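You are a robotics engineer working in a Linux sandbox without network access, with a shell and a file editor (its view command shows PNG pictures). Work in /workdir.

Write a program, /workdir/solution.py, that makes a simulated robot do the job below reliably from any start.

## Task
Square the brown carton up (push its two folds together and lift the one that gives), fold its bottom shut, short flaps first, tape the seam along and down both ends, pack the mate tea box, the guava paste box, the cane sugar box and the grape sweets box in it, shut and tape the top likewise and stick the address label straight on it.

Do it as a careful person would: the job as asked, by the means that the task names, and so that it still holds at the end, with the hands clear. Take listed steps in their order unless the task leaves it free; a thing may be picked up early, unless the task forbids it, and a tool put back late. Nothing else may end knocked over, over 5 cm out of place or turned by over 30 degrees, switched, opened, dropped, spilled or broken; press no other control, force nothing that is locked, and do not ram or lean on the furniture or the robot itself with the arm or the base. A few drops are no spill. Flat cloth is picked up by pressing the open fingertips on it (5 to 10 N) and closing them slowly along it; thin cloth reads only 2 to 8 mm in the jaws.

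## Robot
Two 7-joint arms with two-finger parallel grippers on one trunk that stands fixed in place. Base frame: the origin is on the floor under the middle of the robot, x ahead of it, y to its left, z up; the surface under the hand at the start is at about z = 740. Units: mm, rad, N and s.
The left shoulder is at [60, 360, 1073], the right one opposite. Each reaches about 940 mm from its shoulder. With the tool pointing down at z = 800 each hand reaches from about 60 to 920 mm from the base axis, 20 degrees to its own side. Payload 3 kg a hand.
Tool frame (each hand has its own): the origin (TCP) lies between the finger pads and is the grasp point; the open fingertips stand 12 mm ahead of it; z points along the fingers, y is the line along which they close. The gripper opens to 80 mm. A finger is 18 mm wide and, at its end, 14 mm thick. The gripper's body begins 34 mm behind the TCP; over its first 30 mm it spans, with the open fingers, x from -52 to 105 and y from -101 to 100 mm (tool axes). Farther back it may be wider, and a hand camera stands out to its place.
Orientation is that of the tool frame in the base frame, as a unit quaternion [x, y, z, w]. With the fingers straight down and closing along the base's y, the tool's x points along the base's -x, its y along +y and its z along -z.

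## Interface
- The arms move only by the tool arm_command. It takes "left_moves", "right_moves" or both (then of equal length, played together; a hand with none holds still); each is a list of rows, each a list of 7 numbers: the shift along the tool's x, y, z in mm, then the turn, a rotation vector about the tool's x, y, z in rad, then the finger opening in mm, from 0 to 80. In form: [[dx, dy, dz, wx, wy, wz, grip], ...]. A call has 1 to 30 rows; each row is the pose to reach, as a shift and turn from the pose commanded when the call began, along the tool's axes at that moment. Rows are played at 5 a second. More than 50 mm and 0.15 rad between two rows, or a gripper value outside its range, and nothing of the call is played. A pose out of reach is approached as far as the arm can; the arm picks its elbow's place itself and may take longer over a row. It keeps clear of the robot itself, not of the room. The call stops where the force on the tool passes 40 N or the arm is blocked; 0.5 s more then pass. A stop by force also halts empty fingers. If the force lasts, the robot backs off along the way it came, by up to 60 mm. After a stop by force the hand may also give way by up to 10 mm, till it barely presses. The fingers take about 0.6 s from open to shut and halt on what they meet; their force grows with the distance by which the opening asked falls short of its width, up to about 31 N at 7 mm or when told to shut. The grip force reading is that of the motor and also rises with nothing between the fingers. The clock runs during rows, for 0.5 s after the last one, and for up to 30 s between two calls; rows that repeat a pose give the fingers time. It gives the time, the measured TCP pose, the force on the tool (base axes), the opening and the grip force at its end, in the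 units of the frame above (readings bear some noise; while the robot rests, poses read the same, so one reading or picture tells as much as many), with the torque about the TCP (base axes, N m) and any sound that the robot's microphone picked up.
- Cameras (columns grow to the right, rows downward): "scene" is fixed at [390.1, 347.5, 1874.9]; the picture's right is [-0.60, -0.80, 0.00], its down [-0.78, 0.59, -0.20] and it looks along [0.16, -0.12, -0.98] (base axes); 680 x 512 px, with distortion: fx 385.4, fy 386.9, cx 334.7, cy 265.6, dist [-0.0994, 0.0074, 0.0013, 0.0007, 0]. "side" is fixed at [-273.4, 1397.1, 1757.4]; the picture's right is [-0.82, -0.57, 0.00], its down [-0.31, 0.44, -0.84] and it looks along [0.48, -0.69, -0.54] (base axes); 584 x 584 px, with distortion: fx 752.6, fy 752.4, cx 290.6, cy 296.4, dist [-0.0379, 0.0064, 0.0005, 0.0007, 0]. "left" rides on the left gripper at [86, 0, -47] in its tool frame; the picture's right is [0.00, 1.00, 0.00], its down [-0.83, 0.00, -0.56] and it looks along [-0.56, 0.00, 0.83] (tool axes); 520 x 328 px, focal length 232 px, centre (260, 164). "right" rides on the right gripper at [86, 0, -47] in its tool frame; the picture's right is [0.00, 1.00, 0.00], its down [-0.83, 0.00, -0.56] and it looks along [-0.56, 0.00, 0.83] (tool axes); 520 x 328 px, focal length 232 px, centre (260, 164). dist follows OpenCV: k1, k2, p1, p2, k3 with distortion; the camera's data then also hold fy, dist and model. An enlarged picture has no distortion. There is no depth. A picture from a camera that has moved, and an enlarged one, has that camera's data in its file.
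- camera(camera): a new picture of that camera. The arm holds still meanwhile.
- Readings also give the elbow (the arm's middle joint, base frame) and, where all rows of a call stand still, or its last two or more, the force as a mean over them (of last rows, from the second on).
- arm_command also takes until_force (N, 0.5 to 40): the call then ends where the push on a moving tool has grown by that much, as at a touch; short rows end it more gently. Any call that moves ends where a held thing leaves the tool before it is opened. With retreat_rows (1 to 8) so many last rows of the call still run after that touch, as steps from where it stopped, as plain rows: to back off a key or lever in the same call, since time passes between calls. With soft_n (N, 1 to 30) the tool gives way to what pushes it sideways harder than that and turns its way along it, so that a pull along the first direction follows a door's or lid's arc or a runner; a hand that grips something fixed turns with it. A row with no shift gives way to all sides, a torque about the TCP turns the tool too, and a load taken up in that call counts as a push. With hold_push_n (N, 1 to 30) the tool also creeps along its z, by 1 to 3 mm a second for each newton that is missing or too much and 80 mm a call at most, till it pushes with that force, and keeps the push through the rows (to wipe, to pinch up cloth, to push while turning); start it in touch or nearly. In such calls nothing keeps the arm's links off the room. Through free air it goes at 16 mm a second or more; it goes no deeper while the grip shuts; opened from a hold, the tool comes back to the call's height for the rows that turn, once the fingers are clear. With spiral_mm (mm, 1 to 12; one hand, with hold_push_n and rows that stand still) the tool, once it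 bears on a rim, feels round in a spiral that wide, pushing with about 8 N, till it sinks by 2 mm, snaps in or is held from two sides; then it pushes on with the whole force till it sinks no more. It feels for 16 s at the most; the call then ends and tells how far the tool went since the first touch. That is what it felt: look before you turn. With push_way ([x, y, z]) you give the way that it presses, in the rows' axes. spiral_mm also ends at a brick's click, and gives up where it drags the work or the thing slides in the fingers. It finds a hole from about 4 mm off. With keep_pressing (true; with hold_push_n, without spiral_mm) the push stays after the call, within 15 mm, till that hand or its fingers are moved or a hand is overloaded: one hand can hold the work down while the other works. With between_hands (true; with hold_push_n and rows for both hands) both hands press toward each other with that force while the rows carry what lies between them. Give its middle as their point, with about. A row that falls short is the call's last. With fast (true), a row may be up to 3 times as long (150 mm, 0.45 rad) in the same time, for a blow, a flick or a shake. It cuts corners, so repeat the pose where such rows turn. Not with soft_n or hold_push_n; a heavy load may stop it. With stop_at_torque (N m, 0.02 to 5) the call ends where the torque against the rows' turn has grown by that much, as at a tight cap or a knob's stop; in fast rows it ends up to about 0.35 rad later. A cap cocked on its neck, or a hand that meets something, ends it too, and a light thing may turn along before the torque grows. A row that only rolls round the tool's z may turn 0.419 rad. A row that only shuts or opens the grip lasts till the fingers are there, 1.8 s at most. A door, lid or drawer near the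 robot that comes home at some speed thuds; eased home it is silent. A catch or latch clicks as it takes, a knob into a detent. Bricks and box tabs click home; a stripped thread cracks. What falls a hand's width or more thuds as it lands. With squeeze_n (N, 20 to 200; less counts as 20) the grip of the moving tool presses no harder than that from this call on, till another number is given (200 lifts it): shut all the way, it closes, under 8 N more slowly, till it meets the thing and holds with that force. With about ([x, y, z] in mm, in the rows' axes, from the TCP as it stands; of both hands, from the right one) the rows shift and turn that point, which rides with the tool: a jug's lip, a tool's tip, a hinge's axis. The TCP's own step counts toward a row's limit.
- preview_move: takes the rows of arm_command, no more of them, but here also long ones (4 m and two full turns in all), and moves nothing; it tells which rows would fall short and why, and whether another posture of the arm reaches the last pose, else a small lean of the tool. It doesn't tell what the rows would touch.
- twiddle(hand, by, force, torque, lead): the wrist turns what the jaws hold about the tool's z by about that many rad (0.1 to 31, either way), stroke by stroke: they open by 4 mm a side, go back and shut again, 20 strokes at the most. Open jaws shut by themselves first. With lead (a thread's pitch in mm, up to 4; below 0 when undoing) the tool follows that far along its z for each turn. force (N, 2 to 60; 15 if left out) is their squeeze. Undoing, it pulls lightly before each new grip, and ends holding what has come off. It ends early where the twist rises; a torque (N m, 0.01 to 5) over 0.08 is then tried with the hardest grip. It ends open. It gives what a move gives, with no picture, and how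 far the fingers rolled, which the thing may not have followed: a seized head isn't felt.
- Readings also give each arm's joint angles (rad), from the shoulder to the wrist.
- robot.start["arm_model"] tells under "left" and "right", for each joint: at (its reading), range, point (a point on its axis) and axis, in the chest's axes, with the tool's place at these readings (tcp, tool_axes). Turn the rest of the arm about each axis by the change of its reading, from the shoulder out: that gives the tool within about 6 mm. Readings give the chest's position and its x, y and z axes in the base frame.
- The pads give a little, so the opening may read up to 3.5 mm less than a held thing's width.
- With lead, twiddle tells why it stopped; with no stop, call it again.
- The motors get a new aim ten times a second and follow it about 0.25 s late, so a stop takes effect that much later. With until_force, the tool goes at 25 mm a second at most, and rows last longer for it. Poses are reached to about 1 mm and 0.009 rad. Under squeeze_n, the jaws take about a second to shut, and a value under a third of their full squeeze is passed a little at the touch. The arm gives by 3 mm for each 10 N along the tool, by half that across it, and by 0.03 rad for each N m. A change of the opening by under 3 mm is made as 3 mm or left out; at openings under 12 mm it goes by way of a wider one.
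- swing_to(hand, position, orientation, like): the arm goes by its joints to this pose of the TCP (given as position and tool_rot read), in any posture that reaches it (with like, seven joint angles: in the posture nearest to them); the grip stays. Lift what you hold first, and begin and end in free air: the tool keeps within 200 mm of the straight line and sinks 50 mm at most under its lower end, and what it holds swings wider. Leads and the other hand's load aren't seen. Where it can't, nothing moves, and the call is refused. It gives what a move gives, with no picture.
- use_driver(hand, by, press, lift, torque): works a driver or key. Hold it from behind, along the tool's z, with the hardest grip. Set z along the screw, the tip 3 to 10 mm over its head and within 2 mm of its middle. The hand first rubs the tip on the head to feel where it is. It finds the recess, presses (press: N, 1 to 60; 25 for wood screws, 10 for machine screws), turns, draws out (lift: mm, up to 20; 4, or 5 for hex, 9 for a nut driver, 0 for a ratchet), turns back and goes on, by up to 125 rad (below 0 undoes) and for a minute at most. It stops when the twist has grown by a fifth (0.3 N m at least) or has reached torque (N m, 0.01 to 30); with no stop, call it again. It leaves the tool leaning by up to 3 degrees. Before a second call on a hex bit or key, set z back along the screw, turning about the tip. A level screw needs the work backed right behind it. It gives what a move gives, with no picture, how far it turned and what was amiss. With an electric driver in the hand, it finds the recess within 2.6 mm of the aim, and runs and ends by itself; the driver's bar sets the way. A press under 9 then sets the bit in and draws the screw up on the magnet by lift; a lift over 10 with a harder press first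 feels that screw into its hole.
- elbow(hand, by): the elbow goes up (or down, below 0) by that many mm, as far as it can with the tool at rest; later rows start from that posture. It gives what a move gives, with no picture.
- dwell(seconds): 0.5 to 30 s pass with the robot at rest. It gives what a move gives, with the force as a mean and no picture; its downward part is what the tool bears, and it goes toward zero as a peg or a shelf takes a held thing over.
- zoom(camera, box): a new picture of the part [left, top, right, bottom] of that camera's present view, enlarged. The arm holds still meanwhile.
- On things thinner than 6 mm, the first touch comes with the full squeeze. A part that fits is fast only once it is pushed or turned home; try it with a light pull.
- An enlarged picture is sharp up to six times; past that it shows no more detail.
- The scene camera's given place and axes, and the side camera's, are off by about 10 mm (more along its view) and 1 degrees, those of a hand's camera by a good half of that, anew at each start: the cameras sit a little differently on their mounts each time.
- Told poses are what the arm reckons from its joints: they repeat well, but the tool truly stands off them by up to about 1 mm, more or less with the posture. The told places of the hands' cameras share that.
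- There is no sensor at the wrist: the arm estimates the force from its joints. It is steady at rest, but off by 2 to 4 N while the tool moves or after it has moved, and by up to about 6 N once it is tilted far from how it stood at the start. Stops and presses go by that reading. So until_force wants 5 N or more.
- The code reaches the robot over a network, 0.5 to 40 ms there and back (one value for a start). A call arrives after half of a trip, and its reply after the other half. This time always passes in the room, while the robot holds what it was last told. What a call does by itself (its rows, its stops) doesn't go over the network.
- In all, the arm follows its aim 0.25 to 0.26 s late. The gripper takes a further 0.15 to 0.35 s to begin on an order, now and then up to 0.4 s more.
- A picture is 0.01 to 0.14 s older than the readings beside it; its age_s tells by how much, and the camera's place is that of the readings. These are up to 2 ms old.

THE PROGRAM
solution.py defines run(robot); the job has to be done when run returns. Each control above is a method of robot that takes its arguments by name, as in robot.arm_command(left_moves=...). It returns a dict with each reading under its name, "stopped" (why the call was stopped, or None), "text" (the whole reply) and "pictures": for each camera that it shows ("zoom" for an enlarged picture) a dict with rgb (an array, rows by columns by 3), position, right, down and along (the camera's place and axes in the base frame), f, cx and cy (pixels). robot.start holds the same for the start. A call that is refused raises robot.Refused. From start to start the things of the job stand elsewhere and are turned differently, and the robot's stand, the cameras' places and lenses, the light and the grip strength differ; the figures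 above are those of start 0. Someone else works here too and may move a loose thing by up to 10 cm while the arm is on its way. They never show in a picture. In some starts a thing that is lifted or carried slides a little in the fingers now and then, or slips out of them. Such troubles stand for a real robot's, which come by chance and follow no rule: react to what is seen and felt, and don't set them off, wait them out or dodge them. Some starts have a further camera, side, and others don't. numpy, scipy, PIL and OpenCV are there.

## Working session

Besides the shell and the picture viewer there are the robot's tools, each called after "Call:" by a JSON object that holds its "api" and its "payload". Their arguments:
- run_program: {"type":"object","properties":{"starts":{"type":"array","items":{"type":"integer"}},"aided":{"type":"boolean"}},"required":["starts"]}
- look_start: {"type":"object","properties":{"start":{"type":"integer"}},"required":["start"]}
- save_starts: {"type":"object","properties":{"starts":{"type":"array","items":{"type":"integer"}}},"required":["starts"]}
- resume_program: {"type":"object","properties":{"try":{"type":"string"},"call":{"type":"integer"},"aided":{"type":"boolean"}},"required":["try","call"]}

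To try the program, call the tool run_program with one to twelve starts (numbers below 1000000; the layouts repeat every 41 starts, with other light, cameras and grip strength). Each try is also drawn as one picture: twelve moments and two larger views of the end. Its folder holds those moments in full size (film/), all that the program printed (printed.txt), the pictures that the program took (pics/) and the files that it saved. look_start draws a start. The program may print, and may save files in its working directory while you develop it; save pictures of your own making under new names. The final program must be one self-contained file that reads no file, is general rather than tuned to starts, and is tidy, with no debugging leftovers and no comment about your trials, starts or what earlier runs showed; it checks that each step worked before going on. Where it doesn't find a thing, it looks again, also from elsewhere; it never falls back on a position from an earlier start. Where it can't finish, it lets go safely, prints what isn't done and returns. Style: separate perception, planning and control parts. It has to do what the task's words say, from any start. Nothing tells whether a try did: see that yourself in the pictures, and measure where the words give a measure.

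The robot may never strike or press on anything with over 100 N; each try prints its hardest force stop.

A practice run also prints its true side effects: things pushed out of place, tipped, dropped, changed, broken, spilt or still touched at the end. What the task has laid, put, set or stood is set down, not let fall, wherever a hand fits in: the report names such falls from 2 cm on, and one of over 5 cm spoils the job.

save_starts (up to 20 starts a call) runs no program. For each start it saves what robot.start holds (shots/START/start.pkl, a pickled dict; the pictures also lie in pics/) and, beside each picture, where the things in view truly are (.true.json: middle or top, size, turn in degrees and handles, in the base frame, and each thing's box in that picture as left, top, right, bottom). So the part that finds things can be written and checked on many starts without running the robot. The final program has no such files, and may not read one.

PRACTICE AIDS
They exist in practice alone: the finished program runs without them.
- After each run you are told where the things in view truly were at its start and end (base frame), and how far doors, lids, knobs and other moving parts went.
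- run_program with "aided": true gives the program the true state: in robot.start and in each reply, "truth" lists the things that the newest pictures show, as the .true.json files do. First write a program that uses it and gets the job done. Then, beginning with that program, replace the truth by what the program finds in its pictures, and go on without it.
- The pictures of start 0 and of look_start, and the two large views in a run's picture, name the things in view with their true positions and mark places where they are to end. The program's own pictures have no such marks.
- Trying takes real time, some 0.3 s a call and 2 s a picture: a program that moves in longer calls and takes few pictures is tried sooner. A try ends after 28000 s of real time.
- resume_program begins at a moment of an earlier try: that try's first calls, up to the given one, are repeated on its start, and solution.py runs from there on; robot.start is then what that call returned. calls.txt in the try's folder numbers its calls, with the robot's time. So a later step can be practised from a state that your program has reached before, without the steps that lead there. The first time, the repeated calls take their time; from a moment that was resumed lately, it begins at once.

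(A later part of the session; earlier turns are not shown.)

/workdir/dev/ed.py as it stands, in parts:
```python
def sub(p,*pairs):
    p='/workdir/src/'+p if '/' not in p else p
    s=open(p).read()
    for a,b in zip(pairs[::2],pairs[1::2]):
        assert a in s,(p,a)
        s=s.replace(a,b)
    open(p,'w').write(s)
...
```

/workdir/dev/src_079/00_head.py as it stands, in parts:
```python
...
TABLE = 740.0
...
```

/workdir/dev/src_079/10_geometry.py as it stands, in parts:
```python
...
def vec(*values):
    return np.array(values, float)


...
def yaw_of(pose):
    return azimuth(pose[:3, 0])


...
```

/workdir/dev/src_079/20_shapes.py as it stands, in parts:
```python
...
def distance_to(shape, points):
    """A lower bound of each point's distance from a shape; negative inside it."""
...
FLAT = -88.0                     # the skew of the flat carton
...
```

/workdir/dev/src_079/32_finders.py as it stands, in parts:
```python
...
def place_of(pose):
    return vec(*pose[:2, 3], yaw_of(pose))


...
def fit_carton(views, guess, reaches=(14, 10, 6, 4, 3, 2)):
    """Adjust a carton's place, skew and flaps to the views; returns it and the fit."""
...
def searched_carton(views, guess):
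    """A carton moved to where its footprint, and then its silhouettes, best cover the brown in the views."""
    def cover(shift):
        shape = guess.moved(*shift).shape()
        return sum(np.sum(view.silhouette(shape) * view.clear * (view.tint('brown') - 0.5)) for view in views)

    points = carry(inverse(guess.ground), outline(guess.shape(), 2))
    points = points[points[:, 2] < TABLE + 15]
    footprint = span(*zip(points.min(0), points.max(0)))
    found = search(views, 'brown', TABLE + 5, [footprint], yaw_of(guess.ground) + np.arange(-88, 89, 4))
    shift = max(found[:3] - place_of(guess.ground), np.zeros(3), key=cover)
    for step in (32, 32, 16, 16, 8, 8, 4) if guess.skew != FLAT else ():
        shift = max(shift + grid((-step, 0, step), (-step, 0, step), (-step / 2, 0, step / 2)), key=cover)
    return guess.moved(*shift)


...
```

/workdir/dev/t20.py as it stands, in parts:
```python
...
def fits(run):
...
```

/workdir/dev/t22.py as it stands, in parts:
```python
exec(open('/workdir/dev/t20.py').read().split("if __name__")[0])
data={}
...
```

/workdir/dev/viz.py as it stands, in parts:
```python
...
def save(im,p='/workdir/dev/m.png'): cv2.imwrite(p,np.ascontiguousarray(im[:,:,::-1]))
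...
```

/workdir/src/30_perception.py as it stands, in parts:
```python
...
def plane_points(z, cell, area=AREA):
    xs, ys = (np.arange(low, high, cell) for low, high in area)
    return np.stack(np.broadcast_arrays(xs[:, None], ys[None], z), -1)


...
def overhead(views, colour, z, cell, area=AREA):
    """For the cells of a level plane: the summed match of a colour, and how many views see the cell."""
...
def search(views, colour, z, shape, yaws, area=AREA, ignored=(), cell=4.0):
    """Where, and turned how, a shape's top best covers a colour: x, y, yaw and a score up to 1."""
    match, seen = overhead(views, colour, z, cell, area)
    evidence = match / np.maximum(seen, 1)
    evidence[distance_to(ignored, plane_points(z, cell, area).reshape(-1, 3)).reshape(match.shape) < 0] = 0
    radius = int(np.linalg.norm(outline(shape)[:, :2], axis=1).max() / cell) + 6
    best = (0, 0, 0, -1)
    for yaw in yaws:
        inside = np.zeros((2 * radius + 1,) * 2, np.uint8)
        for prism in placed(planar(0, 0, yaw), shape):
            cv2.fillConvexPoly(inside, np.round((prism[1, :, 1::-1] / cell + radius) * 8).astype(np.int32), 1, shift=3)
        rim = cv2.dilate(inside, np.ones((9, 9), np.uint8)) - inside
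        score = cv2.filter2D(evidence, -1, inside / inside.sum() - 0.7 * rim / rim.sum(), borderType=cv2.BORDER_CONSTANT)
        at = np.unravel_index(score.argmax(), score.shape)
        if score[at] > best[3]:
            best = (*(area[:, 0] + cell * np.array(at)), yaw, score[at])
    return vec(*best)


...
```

```bash
cd /workdir; awk '/^== 14/{f=1} f' runs/080_start31/log.txt | cut -c1-260 | head -120; ls runs/080_start31 | tail -30
```

```text
== 14 taping the top (after call 414)
   is_taped -> False
#416 658s hold_carton/travel L[ 633   87 1130] F[ 0.1  0.7 -0.8] w72 q[-0.2  0.2  0.6  1.8  0.4  1.  -1.3] | C[712  28 802] y-88 t90 w88 bb=90 bt=46 fb=90 ft=46 lb=90 lt=92 rb=90 rt=93 
#417 660s hold_carton/travel L[633  87 936] F[0.5 1.7 0.6] w72 q[-0.2  0.4  0.6  2.   0.3  0.6 -1.4] | C[712  28 802] y-88 t90 w88 bb=90 bt=46 fb=90 ft=46 lb=90 lt=92 rb=90 rt=93 
#418 662s tape/hold_carton L[635  88 883] F[ 0.3  3.1 12.4] w72 | C[712  28 802] y-88 t90 w88 bb=90 bt=85 fb=90 ft=84 lb=90 lt=92 rb=90 rt=93 
#419 663s tape/hold_carton L[635  88 879] F[-2.   3.2 18.5] w71 | C[712  28 802] y-88 t90 w88 bb=90 bt=90 fb=90 ft=90 lb=90 lt=92 rb=90 rt=93 
#421 664s look_from/travel R[ 615 -167 1130] F[-0.5  0.   1.5] w80 q[ 0.5  0.1 -0.2  1.8 -0.1  1.3 -1.2] | C[712  28 802] y-88 t90 w88 bb=90 bt=90 fb=90 ft=90 lb=90 lt=92 rb=90 rt=93 
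#422 cam right
   carton [635.7  22.4   1.7] skew 0.2 [89.2 91.6 90.2 90. ] sup 0.91/436 moved [ 0.4 -0.8 -0.2] err[ 0.4 -3.1  0.3] -0.3 | C[712  28 802] y-88 t90 w88 bb=90 bt=90 fb=90 ft=90 lb=90 lt=92 rb=90 rt=93
#424 666s look_from/travel R[ 700 -338 1130] F[-1.5  0.5  1.3] w80 q[ 0.4  0.3 -0.3  1.6  0.   1.3 -1.6] | C[712  28 802] y-88 t90 w88 bb=90 bt=90 fb=90 ft=90 lb=90 lt=92 rb=90 rt=93 
#425 cam right
   locate red [ 732.3 -262.3    5.5] score 0.83 sup 0.96/152 red tape gun err[ 0.3 -0.3] 0.5
#427 669s take_gun/travel R[ 790 -257 1130] F[-0.6 -0.1  0.7] w50 q[ 0.4  0.7 -0.4  0.9  0.3  1.6 -0.1] | C[712  28 802] y-88 t90 w88 bb=90 bt=90 fb=90 ft=90 lb=90 lt=92 rb=90 rt=93 
#428 672s take_gun/travel R[ 791 -257  816] F[-0.8  1.   0.1] w50 q[ 0.4  1.  -0.4  1.3  0.4  0.9 -0.1] | C[712  28 802] y-88 t90 w88 bb=90 bt=90 fb=90 ft=90 lb=90 lt=92 rb=90 rt=93 
#429 cam right
   locate red [ 731.9 -261.5    5.2] score 0.00 sup 0.78/250 red tape gun err[-0.1  0.5] 0.2
#430 674s tape/take_gun R[ 792 -257  771] F[-2.   0.   0.5] w50 | C[712  28 802] y-88 t90 w88 bb=90 bt=90 fb=90 ft=90 lb=90 lt=92 rb=90 rt=93 
#431 676s take_gun/grip R[ 791 -257  771] F[-1.4  1.   0.1] w22 | C[712  28 802] y-88 t90 w88 bb=90 bt=90 fb=90 ft=90 lb=90 lt=92 rb=90 rt=93  GUN droop 0 dx -0 dz -0 f32
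   angle pitch 30 of [30.]
#432 680s tape/take_gun R[ 719 -264  862] F[ 1.4  2.  -2.8] w22 | C[712  28 802] y-88 t90 w88 bb=90 bt=90 fb=90 ft=90 lb=90 lt=92 rb=90 rt=93  GUN droop -1 dx -0 dz 0 f32
#433 preview right hand would fall short: row 15, 16, 17, 18, 19 (row 15: the arm would meet the other arm; short by 187.0 mm and 0.454 rad; no clear posture reaches the last pose from here)
#434 682s lay_tape/bring R[ 708 -316  890] F[-0.5  1.5  2.9] w0 q[ 0.5  1.  -0.5  1.1  0.   1.6  0. ] | C[712  27 802] y-88 t90 w88 bb=90 bt=85 fb=90 ft=85 lb=90 lt=92 rb=90 rt=93 stopped in row 8 (right hand): the held thing left the tool; the commanded pose 
#435 684s withdraw_gun/release_carton L[634  88 948] F[-0.1  1.5 -2.3] w72 | C[712  28 802] y-88 t90 w88 bb=90 bt=53 fb=90 ft=53 lb=90 lt=92 rb=90 rt=93 
#436 686s travel/rise L[ 635   87 1146] F[ 0.7  1.6 -1. ] w72 | C[712  28 802] y-88 t90 w88 bb=90 bt=53 fb=90 ft=53 lb=90 lt=92 rb=90 rt=93 
   sync left [1.5 0.1 8.2] 0.3
#438 689s park/travel L[ 440  571 1138] F[-0.2  0.5 -1.2] w72 q[-0.7 -0.4  0.2  2.3  0.1  1.2 -2.1] | C[712  28 802] y-88 t90 w88 bb=90 bt=53 fb=90 ft=53 lb=90 lt=92 rb=90 rt=93 
   SETBACK stopped in row 8 (right hand): the held thing left the tool; the commanded pose is now the measured one
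#439 690s _run_module_as_main/stand_back L[ 440  571 1177] F[ 0.8  0.2 -2.3] w72 | C[712  28 802] y-88 t90 w88 bb=90 bt=53 fb=90 ft=53 lb=90 lt=92 rb=90 rt=93 
#440 692s _run_module_as_main/stand_back R[ 708 -316  931] F[1.8 1.6 1.7] w0 | C[712  28 802] y-88 t90 w88 bb=90 bt=53 fb=90 ft=53 lb=90 lt=92 rb=90 rt=93 
#441 694s stand_back/rise R[ 677 -319 1164] F[0.3 2.2 2.6] w0 | C[712  28 802] y-88 t90 w88 bb=90 bt=53 fb=90 ft=53 lb=90 lt=92 rb=90 rt=93 
#444 697s look_from/travel L[ 616  213 1130] F[ 0.2  0.5 -1.2] w80 q[-0.4  0.1  0.7  1.8 -0.1  1.3 -1.2] R[ 616 -168 1130] F[0.2 0.4 1. ] w80 q[ 0.7  0.1 -0.4  1.8 -0.   1.3 -1.2] | C[712  28 802] y-88 t90 w88 bb=90 bt=53 fb=90 ft=53 lb=90 lt=92 rb=90 rt=93 
#445 cam left
#446 cam right
   carton [635.2  23.2   1.7] skew 0.2 [91.1 91.  90.3 90.2] sup 0.71/741 moved [-0.4  0.8 -0. ] err[ 0.  -2.3  0.3] -0.3 | C[712  28 802] y-88 t90 w88 bb=90 bt=53 fb=90 ft=53 lb=90 lt=92 rb=90 rt=93
== 14 taping the top (after call 446)
   is_taped -> False
#448 700s hold_carton/travel L[ 633   88 1130] F[ 0.6  1.7 -0.6] w71 q[-0.4  0.2  0.8  1.8  0.3  1.  -1.3] | C[712  28 802] y-88 t90 w88 bb=90 bt=53 fb=90 ft=53 lb=90 lt=92 rb=90 rt=93 
#449 702s hold_carton/travel L[634  88 936] F[ 1.5  1.4 -0.1] w71 q[-0.3  0.5  0.7  2.   0.2  0.6 -1.3] | C[712  28 802] y-88 t90 w88 bb=90 bt=53 fb=90 ft=53 lb=90 lt=92 rb=90 rt=93 
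#450 704s tape/hold_carton L[635  88 883] F[ 0.4  0.5 10.8] w70 | C[712  28 802] y-88 t90 w88 bb=90 bt=86 fb=90 ft=85 lb=90 lt=92 rb=90 rt=93 
#451 706s tape/hold_carton L[636  88 879] F[-0.6  0.9 19.6] w72 | C[712  28 802] y-88 t90 w88 bb=90 bt=90 fb=90 ft=90 lb=90 lt=92 rb=90 rt=93 
#453 706s look_from/travel R[ 615 -167 1130] F[-0.2  0.3  1.2] w80 q[ 0.7  0.1 -0.3  1.8 -0.   1.3 -1.2] | C[712  28 802] y-88 t90 w88 bb=90 bt=90 fb=90 ft=90 lb=90 lt=92 rb=90 rt=93 
#454 cam right
   carton [635.6  22.5   1.7] skew 0.2 [89.  91.5 90.2 90. ] sup 0.92/436 moved [ 0.3 -0.7  0. ] err[ 0.3 -2.9  0.3] -0.3 | C[712  28 802] y-88 t90 w88 bb=90 bt=90 fb=90 ft=90 lb=90 lt=92 rb=90 rt=93
#456 708s look_from/travel R[ 699 -339 1130] F[-1.3  1.7  1.3] w80 q[ 0.5  0.3 -0.5  1.6  0.1  1.3 -1.6] | C[712  28 802] y-88 t90 w88 bb=90 bt=90 fb=90 ft=90 lb=90 lt=92 rb=90 rt=93 
#457 cam right
   locate red [ 616.5 -382.4   11.1] score 0.83 sup 0.96/187 red tape gun err[ 1.5 -0.4] 0.1
#459 710s look_from/travel R[ 684 -448 1130] F[-0.1  0.9  1.7] w80 q[ 0.4  0.2 -0.5  1.6  0.1  1.3 -1.8] | C[712  28 802] y-88 t90 w88 bb=90 bt=90 fb=90 ft=90 lb=90 lt=92 rb=90 rt=93 
#460 cam right
   locate red [ 616.4 -382.5   10.9] score 0.84 sup 0.95/148 red tape gun err[ 1.4 -0.5] -0.1
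#462 714s take_gun/travel R[ 672 -362 1143] F[-0.5  0.   1. ] w50 q[ 0.6  0.2 -0.6  1.7 -0.1  1.2 -0.1] | C[712  28 802] y-88 t90 w88 bb=90 bt=90 fb=90 ft=90 lb=90 lt=92 rb=90 rt=93 
#463 716s take_gun/travel R[ 673 -362  815] F[-0.8  0.3  1.7] w50 q[ 0.5  0.6 -0.5  2.   0.1  0.6 -0.2] | C[712  28 802] y-88 t90 w88 bb=90 bt=90 fb=90 ft=90 lb=90 lt=92 rb=90 rt=93 
#464 cam right
   locate red [ 613.2 -382.    11.1] score 0.00 sup 0.49/176 red tape gun err[-1.8  0. ] 0.1
#465 718s tape/take_gun R[ 674 -368  774] F[-5.   8.5  8.4] w49 | C[712  28 802] y-88 t90 w88 bb=90 bt=90 fb=90 ft=90 lb=90 lt=92 rb=90 rt=93 
#466 719s take_gun/grip R[ 675 -371  775] F[-1.4  2.5 10.2] w23 | C[712  28 802] y-88 t90 w88 bb=90 bt=86 fb=90 ft=84 lb=90 lt=92 rb=90 rt=93 stopped in row 1 (right hand): the force on the tool passed its limit at 40 N (the readings are from after the stop); 
#467 721s take_gun/grip R[ 674 -372  775] F[-0.8  3.4  8.7] w23 | C[712  28 802] y-88 t90 w88 bb=90 bt=82 fb=90 ft=79 lb=90 lt=92 rb=90 rt=93 stopped in row 2 (right hand): the held thing left the tool; the commanded pose is now the measured one GUN droop -1 d
   angle pitch 30 of [30.]
#468 724s tape/take_gun R[ 602 -383  859] F[ 0.6  4.5 -1.7] w22 | C[712  28 802] y-88 t90 w88 bb=90 bt=82 fb=90 ft=79 lb=90 lt=92 rb=90 rt=93  GUN droop -1 dx 1 dz -1 f32
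#469 preview right hand would fall short: row 15, 16, 17, 18, 19 (row 15: the arm would meet the other arm; short by 177.0 mm and 0.436 rad; no clear posture reaches the last pose from here)
#470 730s lay_tape/bring R[ 634 -460 1004] F[ 1.2  2.4 -2.9] w22 q[ 0.8  0.5 -0.7  2.  -1.1  1.3  0.3] | C[712  28 802] y-88 t90 w88 bb=90 bt=83 fb=90 ft=79 lb=90 lt=92 rb=90 rt=93  GUN droop 0 dx 2 dz -1 f32
#471 735s lay_tape/bring R[ 641 -250  972] F[ 0.7  0.5 -4.1] w22 q[ 1.1  0.3 -0.8  2.5 -2.8  1.1  0.6] | C[712  28 802] y-88 t90 w88 bb=90 bt=82 fb=90 ft=79 lb=90 lt=92 rb=90 rt=93  GUN droop -0 dx 1 dz -1 f32
#472 cam right
   seat [0. 0. 0.] 0.4
   angle right end 32 of [32.]
#473 737s catches/roll R[ 641 -231  946] F[ 1.   1.1 -4.3] w22 | C[712  28 802] y-88 t90 w88 bb=90 bt=82 fb=90 ft=79 lb=90 lt=92 rb=90 rt=93  GUN droop 0 dx 2 dz -1 f32
#474 cam right
   seat [0. 0. 0.] -0.0
#475 739s catches/roll R[ 641 -216  945] F[ 1.3 -5.2 -4.1] w22 | C[712  28 802] y-89 t90 w88 bb=90 bt=82 fb=90 ft=79 lb=90 lt=92 rb=90 rt=93  GUN droop 0 dx 1 dz -1 f32 heard: rip
#476 741s catches/roll R[ 641 -212  981] F[ 0.4 -5.  -5.1] w23 | C[712  28 802] y-89 t90 w88 bb=90 bt=82 fb=90 ft=79 lb=90 lt=92 rb=90 rt=93  GUN droop 0 dx 2 dz -1 f32 heard: rip
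#477 742s catches/roll R[ 641 -223  984] F[ 1.2  1.2 -5.2] w22 | C[712  28 802] y-89 t90 w88 bb=90 bt=82 fb=90 ft=79 lb=90 lt=92 rb=90 rt=93  GUN droop 0 dx 2 dz -1 f32
#478 747s lay_tape/roll R[ 639 -131 1048] F[ 2.2 -4.6 -4. ] w23 | C[712  28 802] y-89 t90 w88 bb=90 bt=83 fb=90 ft=79 lb=90 lt=92 rb=90 rt=93  GUN droop -0 dx 3 dz -1 f32
#479 749s lay_tape/roll R[ 638 -115 1042] F[ 0.5 -4.7 -4.6] w23 | C[712  28 802] y-89 t90 w88 bb=90 bt=82 fb=90 ft=79 lb=90 lt=92 rb=90 rt=93  GUN droop -0 dx 3 dz -1 f32 heard: rip
#480 752s lay_tape/roll R[ 637  -70 1032] F[ 1.  -7.5 -3.4] w30 | C[712  29 802] y-89 t90 w88 bb=90 bt=82 fb=90 ft=79 lb=90 lt=92 rb=90 rt=93 
   MOVED mate tea box [623.0, -48.0, 766.0] [619.0, 36.0, 766.0] -6.0
   MOVED guava paste box [623.0, 33.0, 762.0] [621.0, 116.0, 762.0] 1.0
   MOVED cane sugar box [623.0, 23.0, 794.0] [621.0, 107.0, 794.0] 1.0
#481 753s lay_tape/release_carton L[637  88 953] F[-0.6  0.9 -2. ] w71 | C[709 112 802] y-90 t90 w88 bb=90 bt=53 fb=90 ft=53 lb=90 lt=92 rb=90 rt=93  GUN droop 1 dx 12 dz -2 f32
#482 755s travel/rise L[ 634   86 1150] F[-0.4  0.7  0.2] w71 | C[709 112 802] y-90 t90 w88 bb=90 bt=53 fb=90 ft=53 lb=90 lt=92 rb=90 rt=93  GUN droop 1 dx 12 dz -2 f32
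   sync left [ 0.7 -0.9 12. ] 0.7
#484 758s park/travel L[ 440  570 1138] F[ 0.4 -1.5 -1.5] w71 q[-0.8 -0.4  0.3  2.3  0.1  1.2 -2.2] | C[709 112 802] y-90 t90 w88 bb=90 bt=53 fb=90 ft=53 lb=90 lt=92 rb=90 rt=93  GUN droop 1 dx 11 dz -1 f32
   MOVED mate tea box [619.0, 36.0, 766.0] [616.0, 106.0, 766.0] -6.0
   MOVED guava paste box [621.0, 116.0, 762.0] [619.0, 186.0, 762.0] 0.0
   MOVED cane sugar box [621.0, 107.0, 794.0] [618.0, 177.0, 794.0] 1.0
   MOVED grape sweets box [620.0, 106.0, 825.0] [618.0, 176.0, 825.0] -179.0
#485 762s lay_tape/roll R[ 633   52 1037] F[ 0.2 -2.9 -4.1] w22 | C[707 181 802] y-90 t90 w88 bb=90 bt=53 fb=90 ft=53 lb=90 lt=92 rb=90 rt=93  GUN droop 1 dx 11 dz -2 f32
   MOVED mate tea box [616.0, 106.0, 766.0] [615.0, 173.0, 766.0] -6.0
   MOVED guava paste box [619.0, 186.0, 762.0] [617.0, 255.0, 762.0] 1.0
   MOVED cane sugar box [618.0, 177.0, 794.0] [616.0, 245.0, 794.0] 1.0
   MOVED grape sweets box [618.0, 176.0, 825.0] [615.0, 245.0, 825.0] -179.0
#486 766s lay_tape/roll R[ 630  159 1034] F[ 0.1 -2.  -4.3] w22 | C[705 251 802] y-89 t90 w88 bb=90 bt=53 fb=90 ft=52 lb=90 lt=92 rb=90 rt=93  GUN droop 0 dx 12 dz -1 f32
   MOVED mate tea box [615.0, 173.0, 766.0] [617.0, 190.0, 766.0] -3.0
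   MOVED guava paste box [617.0, 255.0, 762.0] [615.0, 272.0, 762.0] 3.0
   MOVED cane sugar box [616.0, 245.0, 794.0] [615.0, 262.0, 794.0] 4.0
   MOVED grape sweets box [615.0, 245.0, 825.0] [614.0, 262.0, 825.0] -176.0
#487 770s lay_tape/roll R[627 251 993] F[ 1.3 -1.9 -2.4] w22 | C[703 272 802] y-87 t90 w88 bb=90 bt=53 fb=90 ft=66 lb=90 lt=92 rb=90 rt=93  GUN droop 0 dx 12 dz -1 f32 heard: snap
   MOVED mate tea box [617.0, 190.0, 766.0] [616.0, 194.0, 766.0] -3.0
   MOVED guava paste box [615.0, 272.0, 762.0] [614.0, 276.0, 762.0] 3.0
   MOVED cane sugar box [615.0, 262.0, 794.0] [614.0, 266.0, 794.0] 4.0
   MOVED grape sweets box [614.0, 262.0, 825.0] [613.0, 266.0, 825.0] -176.0
#488 774s lay_tape/roll R[631 308 964] F[ 0.4 -0.5  1.8] w22 | C[702 276 802] y-87 t90 w88 bb=90 bt=90 fb=90 ft=63 lb=90 lt=92 rb=90 rt=94 stopped in row 16 (right hand): the force on the tool passed its limit at 47 N (the readings are from after the stop); th
#489 776s lay_tape/roll R[630 310 964] F[  3.1 -12.3  33.7] w22 | C[702 276 802] y-87 t90 w88 bb=90 bt=91 fb=90 ft=60 lb=90 lt=92 rb=90 rt=95  GUN droop 1 dx 11 dz -1 f32
   angle left end -75 of [-75.]
#490 777s lay_tape/roll R[631 311 964] F[2.3 0.4 2.5] w22 | C[702 276 802] y-87 t90 w88 bb=90 bt=90 fb=90 ft=60 lb=90 lt=92 rb=90 rt=94 stopped in row 2 (right hand): the force on the tool passed its limit at 52 N (the readings are from after the stop); the co
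#491 780s lay_tape/roll R[632 311 964] F[1.3 0.1 1.7] w22 | C[702 277 802] y-87 t90 w88 bb=90 bt=90 fb=90 ft=61 lb=90 lt=92 rb=90 rt=94 stopped in row 10 (right hand): the force on the tool passed its limit at 46 N (the readings are from after the stop); the c
#492 784s lay_tape/roll R[632 312 964] F[ 1.3 -0.5  4.3] w22 | C[701 277 802] y-87 t90 w88 bb=90 bt=90 fb=90 ft=61 lb=90 lt=92 rb=90 rt=94 stopped in row 19 (right hand): the force on the tool passed its limit at 46 N (the readings are from after the stop); th
#493 786s withdraw_gun/release_carton L[ 439  570 1208] F[ 0.7 -0.6 -2.1] w71 | C[701 277 802] y-87 t90 w88 bb=90 bt=90 fb=90 ft=62 lb=90 lt=92 rb=90 rt=93  GUN droop 1 dx 12 dz -1 f32
#495 787s park/travel L[ 440  570 1138] F[1.  0.3 0.1] w71 q[-0.8 -0.4  0.3  2.3  0.1  1.2 -2.2] | C[701 277 802] y-87 t90 w88 bb=90 bt=90 fb=90 ft=61 lb=90 lt=92 rb=90 rt=93  GUN droop 1 dx 12 dz -1 f33
   MOVED guava paste box [613.0, 276.0, 762.0] [614.0, 280.0, 762.0] 3.0
   MOVED cane sugar box [613.0, 267.0, 794.0] [614.0, 270.0, 794.0] 4.0
   MOVED grape sweets box [613.0, 266.0, 825.0] [614.0, 269.0, 825.0] -176.0
#496 790s on_setback/withdraw_gun R[ 631  328 1034] F[ 0.2  1.4 -5.9] w22 | C[702 280 802] y-87 t90 w88 bb=90 bt=53 fb=90 ft=53 lb=90 lt=92 rb=90 rt=93  GUN droop 1 dx 12 dz -1 f32
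   SETBACK stopped in row 19 (right hand): the force on the tool passed its limit at 46 N (the readings are from after the stop); the commanded pose is now the measured one
#497 791s _run_module_as_main/stand_back L[ 440  570 1178] F[ 0.7  0.2 -2. ] w71 | C[702 280 802] y-87 t90 w88 bb=90 bt=53 fb=90 ft=53 lb=90 lt=92 rb=90 rt=93  GUN droop 1 dx 12 dz -1 f32
#498 cam right
   seat [0. 0. 0.] -0.1
#499 795s travel/rise R[ 631  329 1195] F[ 0.4 -0.4 -4.1] w22 | C[702 280 802] y-87 t90 w88 bb=90 bt=53 fb=90 ft=53 lb=90 lt=92 rb=90 rt=93  GUN droop 1 dx 12 dz -1 f32
#499 REFUSED swing_to it found no way there; nothing moved
#500 797s swing/swing swing_to R[ 752  118 1187] F[ 0.7  0.5 -4.6] w22 q[ 0.9  0.9 -0.3  0.8 -1.   1.2 -2.1] | C[702 280 802] y-87 t90 w88 bb=90 bt=53 fb=90 ft=53 lb=90 lt=92 rb=90 rt=93  GUN droop 1 dx 11 dz -1 f32
#500 REFUSED swing_to it found no way there; nothing moved
#501 798s swing/swing swing_to R[ 774  -75 1152] F[-0.2  0.6 -3.5] w22 q[ 0.8  0.8 -0.3  0.9 -0.6  1.5 -1.4] | C[702 280 802] y-87 t90 w88 bb=90 bt=53 fb=90 ft=53 lb=90 lt=92 rb=90 rt=93  GUN droop 1 dx 12 dz -1 f32
v414_carton.jpg
v422_carton.jpg
v425_red.jpg
v429_red.jpg
v446_carton.jpg
v454_carton.jpg
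v457_red.jpg
v460_red.jpg
v464_red.jpg
v472_seat.jpg
v474_seat.jpg
v498_seat.jpg
v515_carton.jpg
v520_carton.jpg
v525_carton.jpg
v532_carton.jpg
v537_carton.jpg
v542_carton.jpg
v549_carton.jpg
v554_carton.jpg
v559_carton.jpg
v566_carton.jpg
v571_carton.jpg
v576_carton.jpg
v583_carton.jpg
v588_carton.jpg
v593_carton.jpg
v600_carton.jpg
v605_carton.jpg
v610_carton.jpg
```

```bash
cd /workdir; awk '/^#503/{f=1} f' runs/080_start31/log.txt | cut -c1-200 | head -60; python3 - <<'P'
from PIL import Image
ims=[Image.open(f'/workdir/runs/080_start31/v{n}_carton.jpg') for n in (515,525)]
W=max(i.width for i in ims); H=sum(i.height for i in ims)
o=Image.new('RGB',(W,H)); y=0
for i in ims: o.paste(i,(0,y)); y+=i.height
o.save('/tmp/a.png')
P
```

```text
#503 802s swing/swing swing_to R[ 659 -272 1137] F[ 0.1  1.1 -2.6] w22 q[ 0.4  0.6 -0.4  1.   0.2  2.1 -0.1] | C[702 280 802] y-87 t90 w88 bb=90 bt=53 fb=90 ft=53 lb=90 lt=92 rb=90 rt=93  GUN droop 1 
#504 803s bring/travel R[ 659 -272 1137] F[ 0.1  1.1 -2.7] w22 q[ 0.4  0.6 -0.4  1.   0.2  2.1 -0.1] | C[702 280 802] y-87 t90 w88 bb=90 bt=53 fb=90 ft=53 lb=90 lt=92 rb=90 rt=93  GUN droop 1 dx 11 dz
#505 807s bring/travel R[ 718 -264  905] F[ 0.4  1.2 -2. ] w22 q[ 0.3  1.  -0.4  1.   0.3  1.7 -0.1] | C[702 280 802] y-87 t90 w88 bb=90 bt=53 fb=90 ft=53 lb=90 lt=92 rb=90 rt=93  GUN droop 1 dx 12 dz
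#506 810s empty_hands/put_gun_back R[ 768 -259  808] F[-0.5  0.1 -2.1] w22 | C[702 280 802] y-87 t90 w88 bb=90 bt=53 fb=90 ft=53 lb=90 lt=92 rb=90 rt=93  GUN droop 1 dx 11 dz -1 f32
#507 813s empty_hands/put_gun_back R[ 791 -257  770] F[-2.2  1.6 -2.2] w22 | C[702 280 802] y-87 t90 w88 bb=90 bt=53 fb=90 ft=53 lb=90 lt=92 rb=90 rt=93  GUN droop 0 dx 11 dz -2 f32
#508 814s put_gun_back/grip R[ 791 -256  770] F[-0.3  1.6 -0.1] w50 | C[702 280 802] y-87 t90 w88 bb=90 bt=53 fb=90 ft=53 lb=90 lt=92 rb=90 rt=93 
#509 816s empty_hands/put_gun_back R[ 791 -256  820] F[-1.   0.5 -0.3] w50 | C[702 280 802] y-87 t90 w88 bb=90 bt=53 fb=90 ft=53 lb=90 lt=92 rb=90 rt=93 
#510 818s travel/rise L[ 439  570 1178] F[ 0.2  0.2 -1. ] w71 R[ 791 -257 1130] F[-0.1  0.9  0.7] w50 | C[702 280 802] y-87 t90 w88 bb=90 bt=53 fb=90 ft=53 lb=90 lt=92 rb=90 rt=93 
#513 821s look_from/travel L[ 616  212 1131] F[-0.9  0.4 -2.2] w80 q[-0.5  0.1  0.8  1.8 -0.1  1.3 -1.2] R[ 616 -167 1130] F[-1.5  1.1  0.7] w80 q[ 0.6  0.1 -0.2  1.8 -0.   1.3 -1.2] | C[702 280 802] 
#514 cam left
#515 cam right
   carton [620.2 -13.8   4.8] skew 0.2 [90.7 91.5 90.3 90. ] sup 0.06/59 moved [-15.4 -36.3   3.1] err[  -5.3 -287.     0.3] 1.8 | C[702 280 802] y-87 t90 w88 bb=90 bt=53 fb=90 ft=53 lb=90 lt=92 rb=90
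   carton [609.4 393.   72.1] skew 0.2 [89.  91.5 90.2 90. ] sup 0.14/64 moved [-10.6 -19.    8.3] err[-115.9   39.8    0.3] 69.1 | C[702 280 802] y-87 t90 w88 bb=90 bt=53 fb=90 ft=53 lb=90 lt=92 rb=9
#518 824s look_from/travel L[ 676  123 1161] F[-0.3  0.4 -0.4] w80 q[-0.2  0.5  0.8  1.3 -0.4  1.5 -1. ] R[ 676 -257 1160] F[0.1 0.8 1.1] w80 q[ 0.4  0.2 -0.3  1.6 -0.   1.4 -1.4] | C[702 280 802] y-8
#519 cam left
#520 cam right
   carton [620.2 -13.6  -2.4] skew 0.2 [89.2 94.  90.3 90. ] sup 0.03/55 moved [-15.3 -36.1  -4.2] err[  -5.  -296.6    0.3] -5.4 | C[702 280 802] y-87 t90 w88 bb=90 bt=53 fb=90 ft=53 lb=90 lt=92 rb=9
   carton [647.7 418.3 -84. ] skew 0.2 [89.  91.5 90.2 90. ] sup 0.17/90 moved [19.7 -1.7 -7.7] err[-45.9  62.    0.3] -87.0 | C[702 280 802] y-87 t90 w88 bb=90 bt=53 fb=90 ft=53 lb=90 lt=92 rb=90 rt=
#523 828s look_from/travel L[ 555  303 1191] F[-1.  -0.3 -1. ] w80 q[-0.7 -0.3  0.7  2.   0.1  1.4 -1.6] R[ 556  -78 1190] F[-0.9  0.6  1.6] w80 q[ 0.6  0.  -0.1  1.7 -0.1  1.4 -1. ] | C[702 280 802] 
#524 cam left
#525 cam right
   carton [655.7 -11.2   6.9] skew 0.2 [89.4 91.5 90.4 90. ] sup 0.04/107 moved [ 20.2 -33.7   5.2] err[  30.  -281.7    0.3] 3.9 | C[702 280 802] y-87 t90 w88 bb=90 bt=53 fb=90 ft=53 lb=90 lt=92 rb=9
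   carton [ 651.1  574.7 -109.2] skew 0.2 [89.  91.5 90.2 90. ] sup 0.18/134 moved [ 19.1  58.7 -20.9] err[-75.9 222.1   0.3] 67.8 | C[702 280 802] y-87 t90 w88 bb=90 bt=53 fb=90 ft=53 lb=90 lt=92 rb=
#526 831s _run_module_as_main/stand_back L[ 556  303 1230] F[-0.6  0.1 -1.1] w80 | C[702 280 802] y-87 t90 w88 bb=90 bt=53 fb=90 ft=53 lb=90 lt=92 rb=90 rt=93 
#527 833s _run_module_as_main/stand_back R[ 556  -77 1230] F[-0.4  0.3  0.4] w80 | C[702 280 802] y-87 t90 w88 bb=90 bt=53 fb=90 ft=53 lb=90 lt=92 rb=90 rt=93 
#530 835s look_from/travel L[ 615  214 1131] F[ 0.5 -1.1 -0.6] w80 q[-0.6  0.1  0.9  1.8 -0.1  1.3 -1.2] R[ 616 -168 1130] F[-0.1  0.   1.6] w80 q[ 0.5  0.1 -0.2  1.8 -0.   1.3 -1.2] | C[702 280 802] 
#531 cam left
#532 cam right
   carton [618.1 -13.3   3.9] skew 0.2 [90.7 91.5 90.3 90. ] sup 0.06/59 moved [-17.5 -35.8   2.2] err[  -7.3 -287.7    0.3] 0.9 | C[702 280 802] y-87 t90 w88 bb=90 bt=53 fb=90 ft=53 lb=90 lt=92 rb=90
   carton [601.4 393.4 127.5] skew 0.2 [89.  91.8 90.2 90. ] sup 0.14/77 moved [-22.6 -18.6  11.8] err[-53.6  52.6   0.3] -55.5 | C[702 280 802] y-87 t90 w88 bb=90 bt=53 fb=90 ft=53 lb=90 lt=92 rb=90 
#535 838s look_from/travel L[ 675  124 1161] F[-0.5  1.8 -0.4] w80 q[-0.3  0.5  0.9  1.3 -0.4  1.5 -1. ] R[ 675 -257 1159] F[-0.5  1.   1.2] w80 q[ 0.5  0.2 -0.3  1.6  0.   1.4 -1.4] | C[702 280 802] 
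#536 cam left
#537 cam right
   carton [654.3 -11.    2.3] skew 0.2 [89.  91.2 90.3 90. ] sup 0.03/55 moved [ 18.8 -33.5   0.6] err[  29.1 -287.6    0.3] -0.7 | C[702 280 802] y-87 t90 w88 bb=90 bt=53 fb=90 ft=53 lb=90 lt=92 rb=9
   carton [637.5 412.  -95.6] skew 0.2 [89.  91.5 90.2 90. ] sup 0.12/87 moved [  9.5  -8.  -19.4] err[-71.8  55.5   0.3] 81.4 | C[702 280 802] y-87 t90 w88 bb=90 bt=53 fb=90 ft=53 lb=90 lt=92 rb=90 r
#540 842s look_from/travel L[ 555  304 1191] F[-0.4  0.3 -2.5] w80 q[-0.7 -0.3  0.7  2.   0.1  1.4 -1.6] R[ 555  -78 1190] F[-0.1  0.   2. ] w80 q[ 0.7  0.  -0.1  1.7 -0.1  1.4 -1. ] | C[702 280 802] 
#541 cam left
#542 cam right
   carton [659.7  11.5   6.7] skew 0.2 [89.  91.5 90.2 90. ] sup 0.02/60 moved [ 24.1 -11.    5. ] err[  33.9 -259.2    0.3] 3.7 | C[702 280 802] y-87 t90 w88 bb=90 bt=53 fb=90 ft=53 lb=90 lt=92 rb=90
   carton [638.1 587.2 -77.2] skew 0.2 [89.  91.5 90.2 90. ] sup 0.18/128 moved [ 6.1 71.2 11.1] err[-46.6 232.4   0.3] -80.2 | C[702 280 802] y-87 t90 w88 bb=90 bt=53 fb=90 ft=53 lb=90 lt=92 rb=90 rt
#543 846s _run_module_as_main/stand_back L[ 556  304 1231] F[-1.2  1.7 -2.3] w80 | C[702 280 802] y-87 t90 w88 bb=90 bt=53 fb=90 ft=53 lb=90 lt=92 rb=90 rt=93 
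#544 848s _run_module_as_main/stand_back R[ 556  -77 1229] F[-0.5  0.6  0.8] w80 | C[702 280 802] y-87 t90 w88 bb=90 bt=53 fb=90 ft=53 lb=90 lt=92 rb=90 rt=93 
#547 850s look_from/travel L[ 616  213 1130] F[-0.3 -0.1 -1.6] w80 q[-0.6  0.1  0.9  1.8 -0.1  1.3 -1.2] R[ 616 -168 1130] F[-0.9  0.1  0.9] w80 q[ 0.6  0.1 -0.2  1.8 -0.   1.3 -1.2] | C[702 280 802] 
#548 cam left
#549 cam right
   carton [619.7 -13.3   4.9] skew 0.2 [90.7 91.5 90.3 90. ] sup 0.06/59 moved [-15.8 -35.8   3.2] err[  -5.8 -286.4    0.3] 1.9 | C[702 280 802] y-87 t90 w88 bb=90 bt=53 fb=90 ft=53 lb=90 lt=92 rb=90
   carton [608.  397.3  75.5] skew 0.2 [89.  91.5 90.2 90. ] sup 0.14/62 moved [-12.  -18.7   3.8] err[-112.9   42.9    0.3] 72.5 | C[702 280 802] y-87 t90 w88 bb=90 bt=53 fb=90 ft=53 lb=90 lt=92 rb=9
#552 852s look_from/travel L[ 676  122 1161] F[ 0.5  0.1 -0.3] w80 q[-0.3  0.5  0.9  1.3 -0.4  1.5 -1. ] R[ 676 -258 1160] F[-0.3  0.4  2.2] w80 q[ 0.4  0.2 -0.3  1.6 -0.   1.4 -1.4] | C[702 280 802] 
#553 cam left
#554 cam right
   carton [647.7 -11.9   2. ] skew 0.2 [89.  91.5 90.3 90. ] sup 0.03/54 moved [ 12.2 -34.4   0.2] err[  22.5 -289.     0.3] -1.0 | C[702 280 802] y-87 t90 w88 bb=90 bt=53 fb=90 ft=53 lb=90 lt=92 rb=9
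   carton [651.5 398.4 -86.4] skew 0.2 [89.  91.5 90.2 90. ] sup 0.15/111 moved [ 19.5 -21.6 -10.1] err[-45.4  41.8   0.3] -89.4 | C[702 280 802] y-87 t90 w88 bb=90 bt=53 fb=90 ft=53 lb=90 lt=92 rb=90
#557 856s look_from/travel L[ 555  303 1191] F[-0.4 -1.3 -0.6] w80 q[-0.8 -0.3  0.8  2.   0.1  1.4 -1.6] R[ 555  -77 1190] F[-0.3  0.   1. ] w80 q[ 0.6  0.  -0.1  1.7 -0.1  1.4 -1. ] | C[702 280 802] 
#558 cam left
#559 cam right
   carton [667.4 -10.4   9.1] skew 0.2 [89.1 91.5 90.1 90. ] sup 0.02/73 moved [ 31.9 -32.9   7.3] err[  41.2 -278.     0.3] 6.1 | C[702 280 802] y-87 t90 w88 bb=90 bt=53 fb=90 ft=53 lb=90 lt=92 rb=90
   carton [ 650.9  574.4 -104.7] skew 0.2 [89.  91.5 90.2 90. ] sup 0.14/100 moved [ 14.9  62.4 -14.5] err[-70.3 220.1   0.3] 72.3 | C[702 280 802] y-87 t90 w88 bb=90 bt=53 fb=90 ft=53 lb=90 lt=92 rb=
#560 860s _run_module_as_main/stand_back L[ 556  304 1231] F[ 0.2 -0.7 -2.8] w80 | C[702 280 802] y-87 t90 w88 bb=90 bt=53 fb=90 ft=53 lb=90 lt=92 rb=90 rt=93 
#561 861s _run_module_as_main/stand_back R[ 556  -78 1230] F[-0.4  1.5 -0.4] w80 | C[702 280 802] y-87 t90 w88 bb=90 bt=53 fb=90 ft=53 lb=90 lt=92 rb=90 rt=93 
#564 863s look_from/travel L[ 616  213 1130] F[ 0.3 -0.3 -0.3] w80 q[-0.7  0.1  1.   1.8 -0.2  1.3 -1.2] R[ 616 -168 1130] F[-0.6  0.9  1.8] w80 q[ 0.5  0.1 -0.2  1.8 -0.   1.3 -1.2] | C[702 280 802] 
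```

View /tmp/a.png

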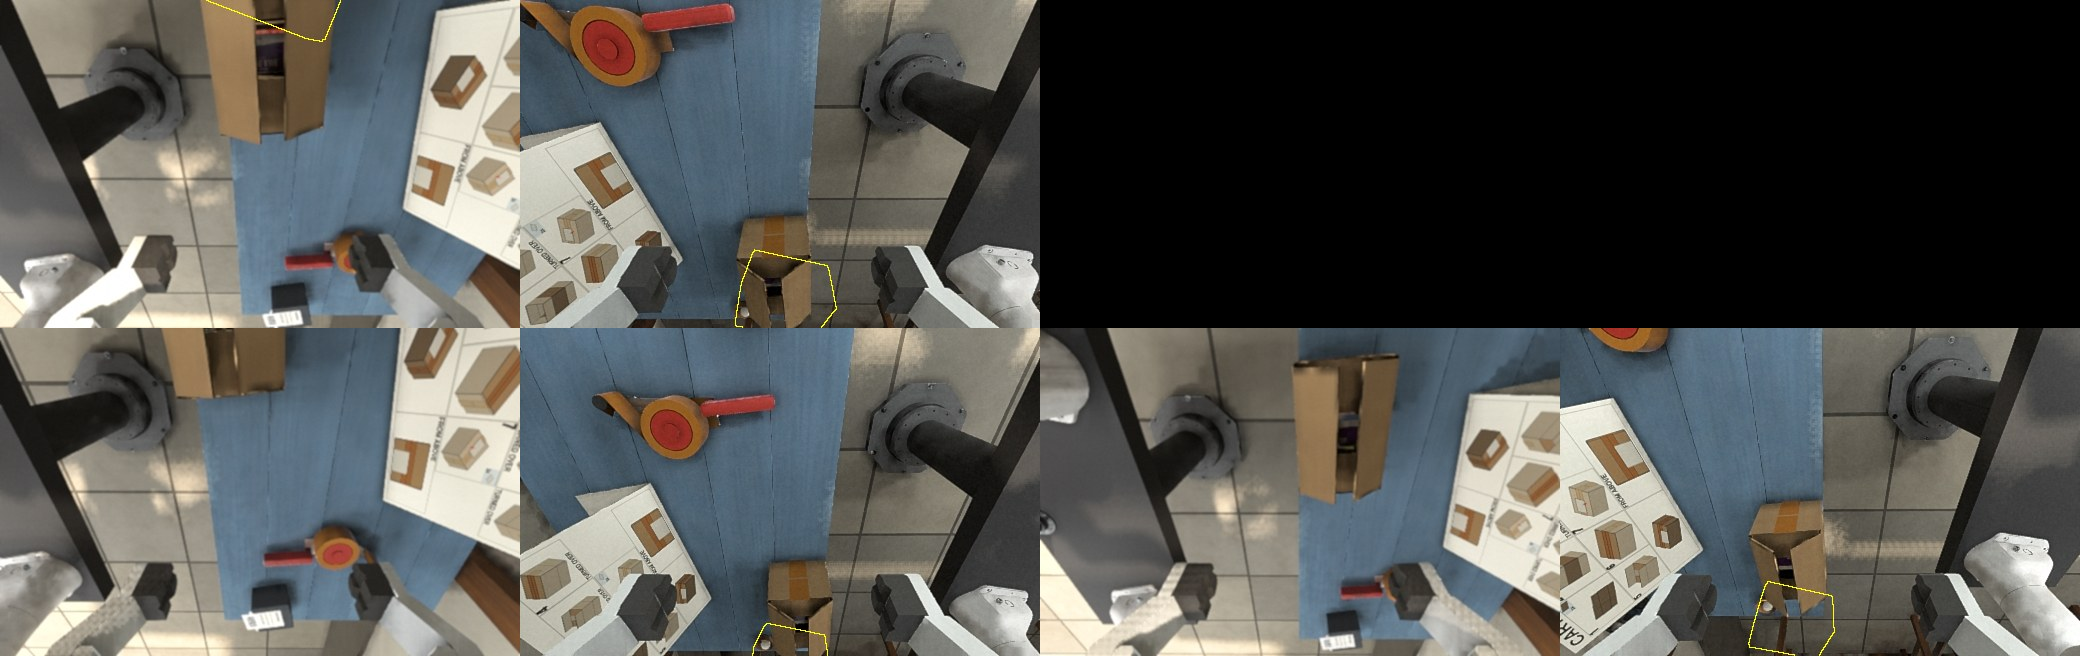

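```bash
cd /workdir; cp -r src dev/src_080; cat > /tmp/e.py <<'P'
exec(open('/workdir/dev/ed.py').read())
sub('30_perception.py','''    """Where, and turned how, a shape's top best covers a colour: x, y, yaw and a score up to 1."""
    match, seen = overhead(views, colour, z, cell, area)
    evidence = match / np.maximum(seen, 1)
    evidence[distance_to(ignored, plane_points(z, cell, area).reshape(-1, 3)).reshape(match.shape) < 0] = 0
''','''    """Where, and turned how, a shape best covers a colour at one or more heights: x, y, yaw and a score up to 1."""
    layers = [overhead(views, colour, height, cell, area) for height in np.atleast_1d(z)]
    evidence = np.min([match / np.maximum(seen, 1) for match, seen in layers], axis=0)
    evidence[distance_to(ignored, plane_points(np.max(z), cell, area).reshape(-1, 3)).reshape(evidence.shape) < 0] = 0
''')
sub('32_finders.py','''    found = search(views, 'brown', TABLE + 5, [footprint], yaw_of(guess.ground) + np.arange(-88, 89, 4))
''','''    heights = TABLE + (5 if guess.skew == FLAT else vec(5, 50, 100))
    found = search(views, 'brown', heights, [footprint], yaw_of(guess.ground) + np.arange(-88, 89, 4))
''')
P
python3 /tmp/e.py; cat > dev/t50.py <<'P'
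__name__='x'; exec(open('/workdir/dev/t20.py').read())
F=fits('080_start31'); seen=set()
for n,g,views,t in F:
    if n in (515,520,525) and n not in seen:
        seen.add(n)
        for gg in (g, replace(g,flaps=(50,50,90,90))):
            t0=time.time(); s=searched_carton(views,gg); c,f=fit_carton(views,s)
            print(n,len(views),place_of(s.ground),place_of(c.ground),np.array(c.flaps),'%.2f'%f.support,'%.1fs'%(time.time()-t0))
P
python3 dev/t50.py
```

```text
515 2 [624.  276.    3.7] [624.6 270.8   3.1] [91.1 91.1 90.1 90.1] 0.86 1.1s
515 2 [624.  276.    3.7] [624.3 272.7   3.2] [55.8 52.5 90.1 90. ] 0.86 1.0s
520 4 [624.  276.    3.7] [624.5 271.9   3.2] [91.6 91.8 90.2 90. ] 0.77 1.8s
520 4 [624.  276.    3.7] [624.4 272.7   3.2] [55.2 52.4 90.1 90. ] 0.85 1.7s
```

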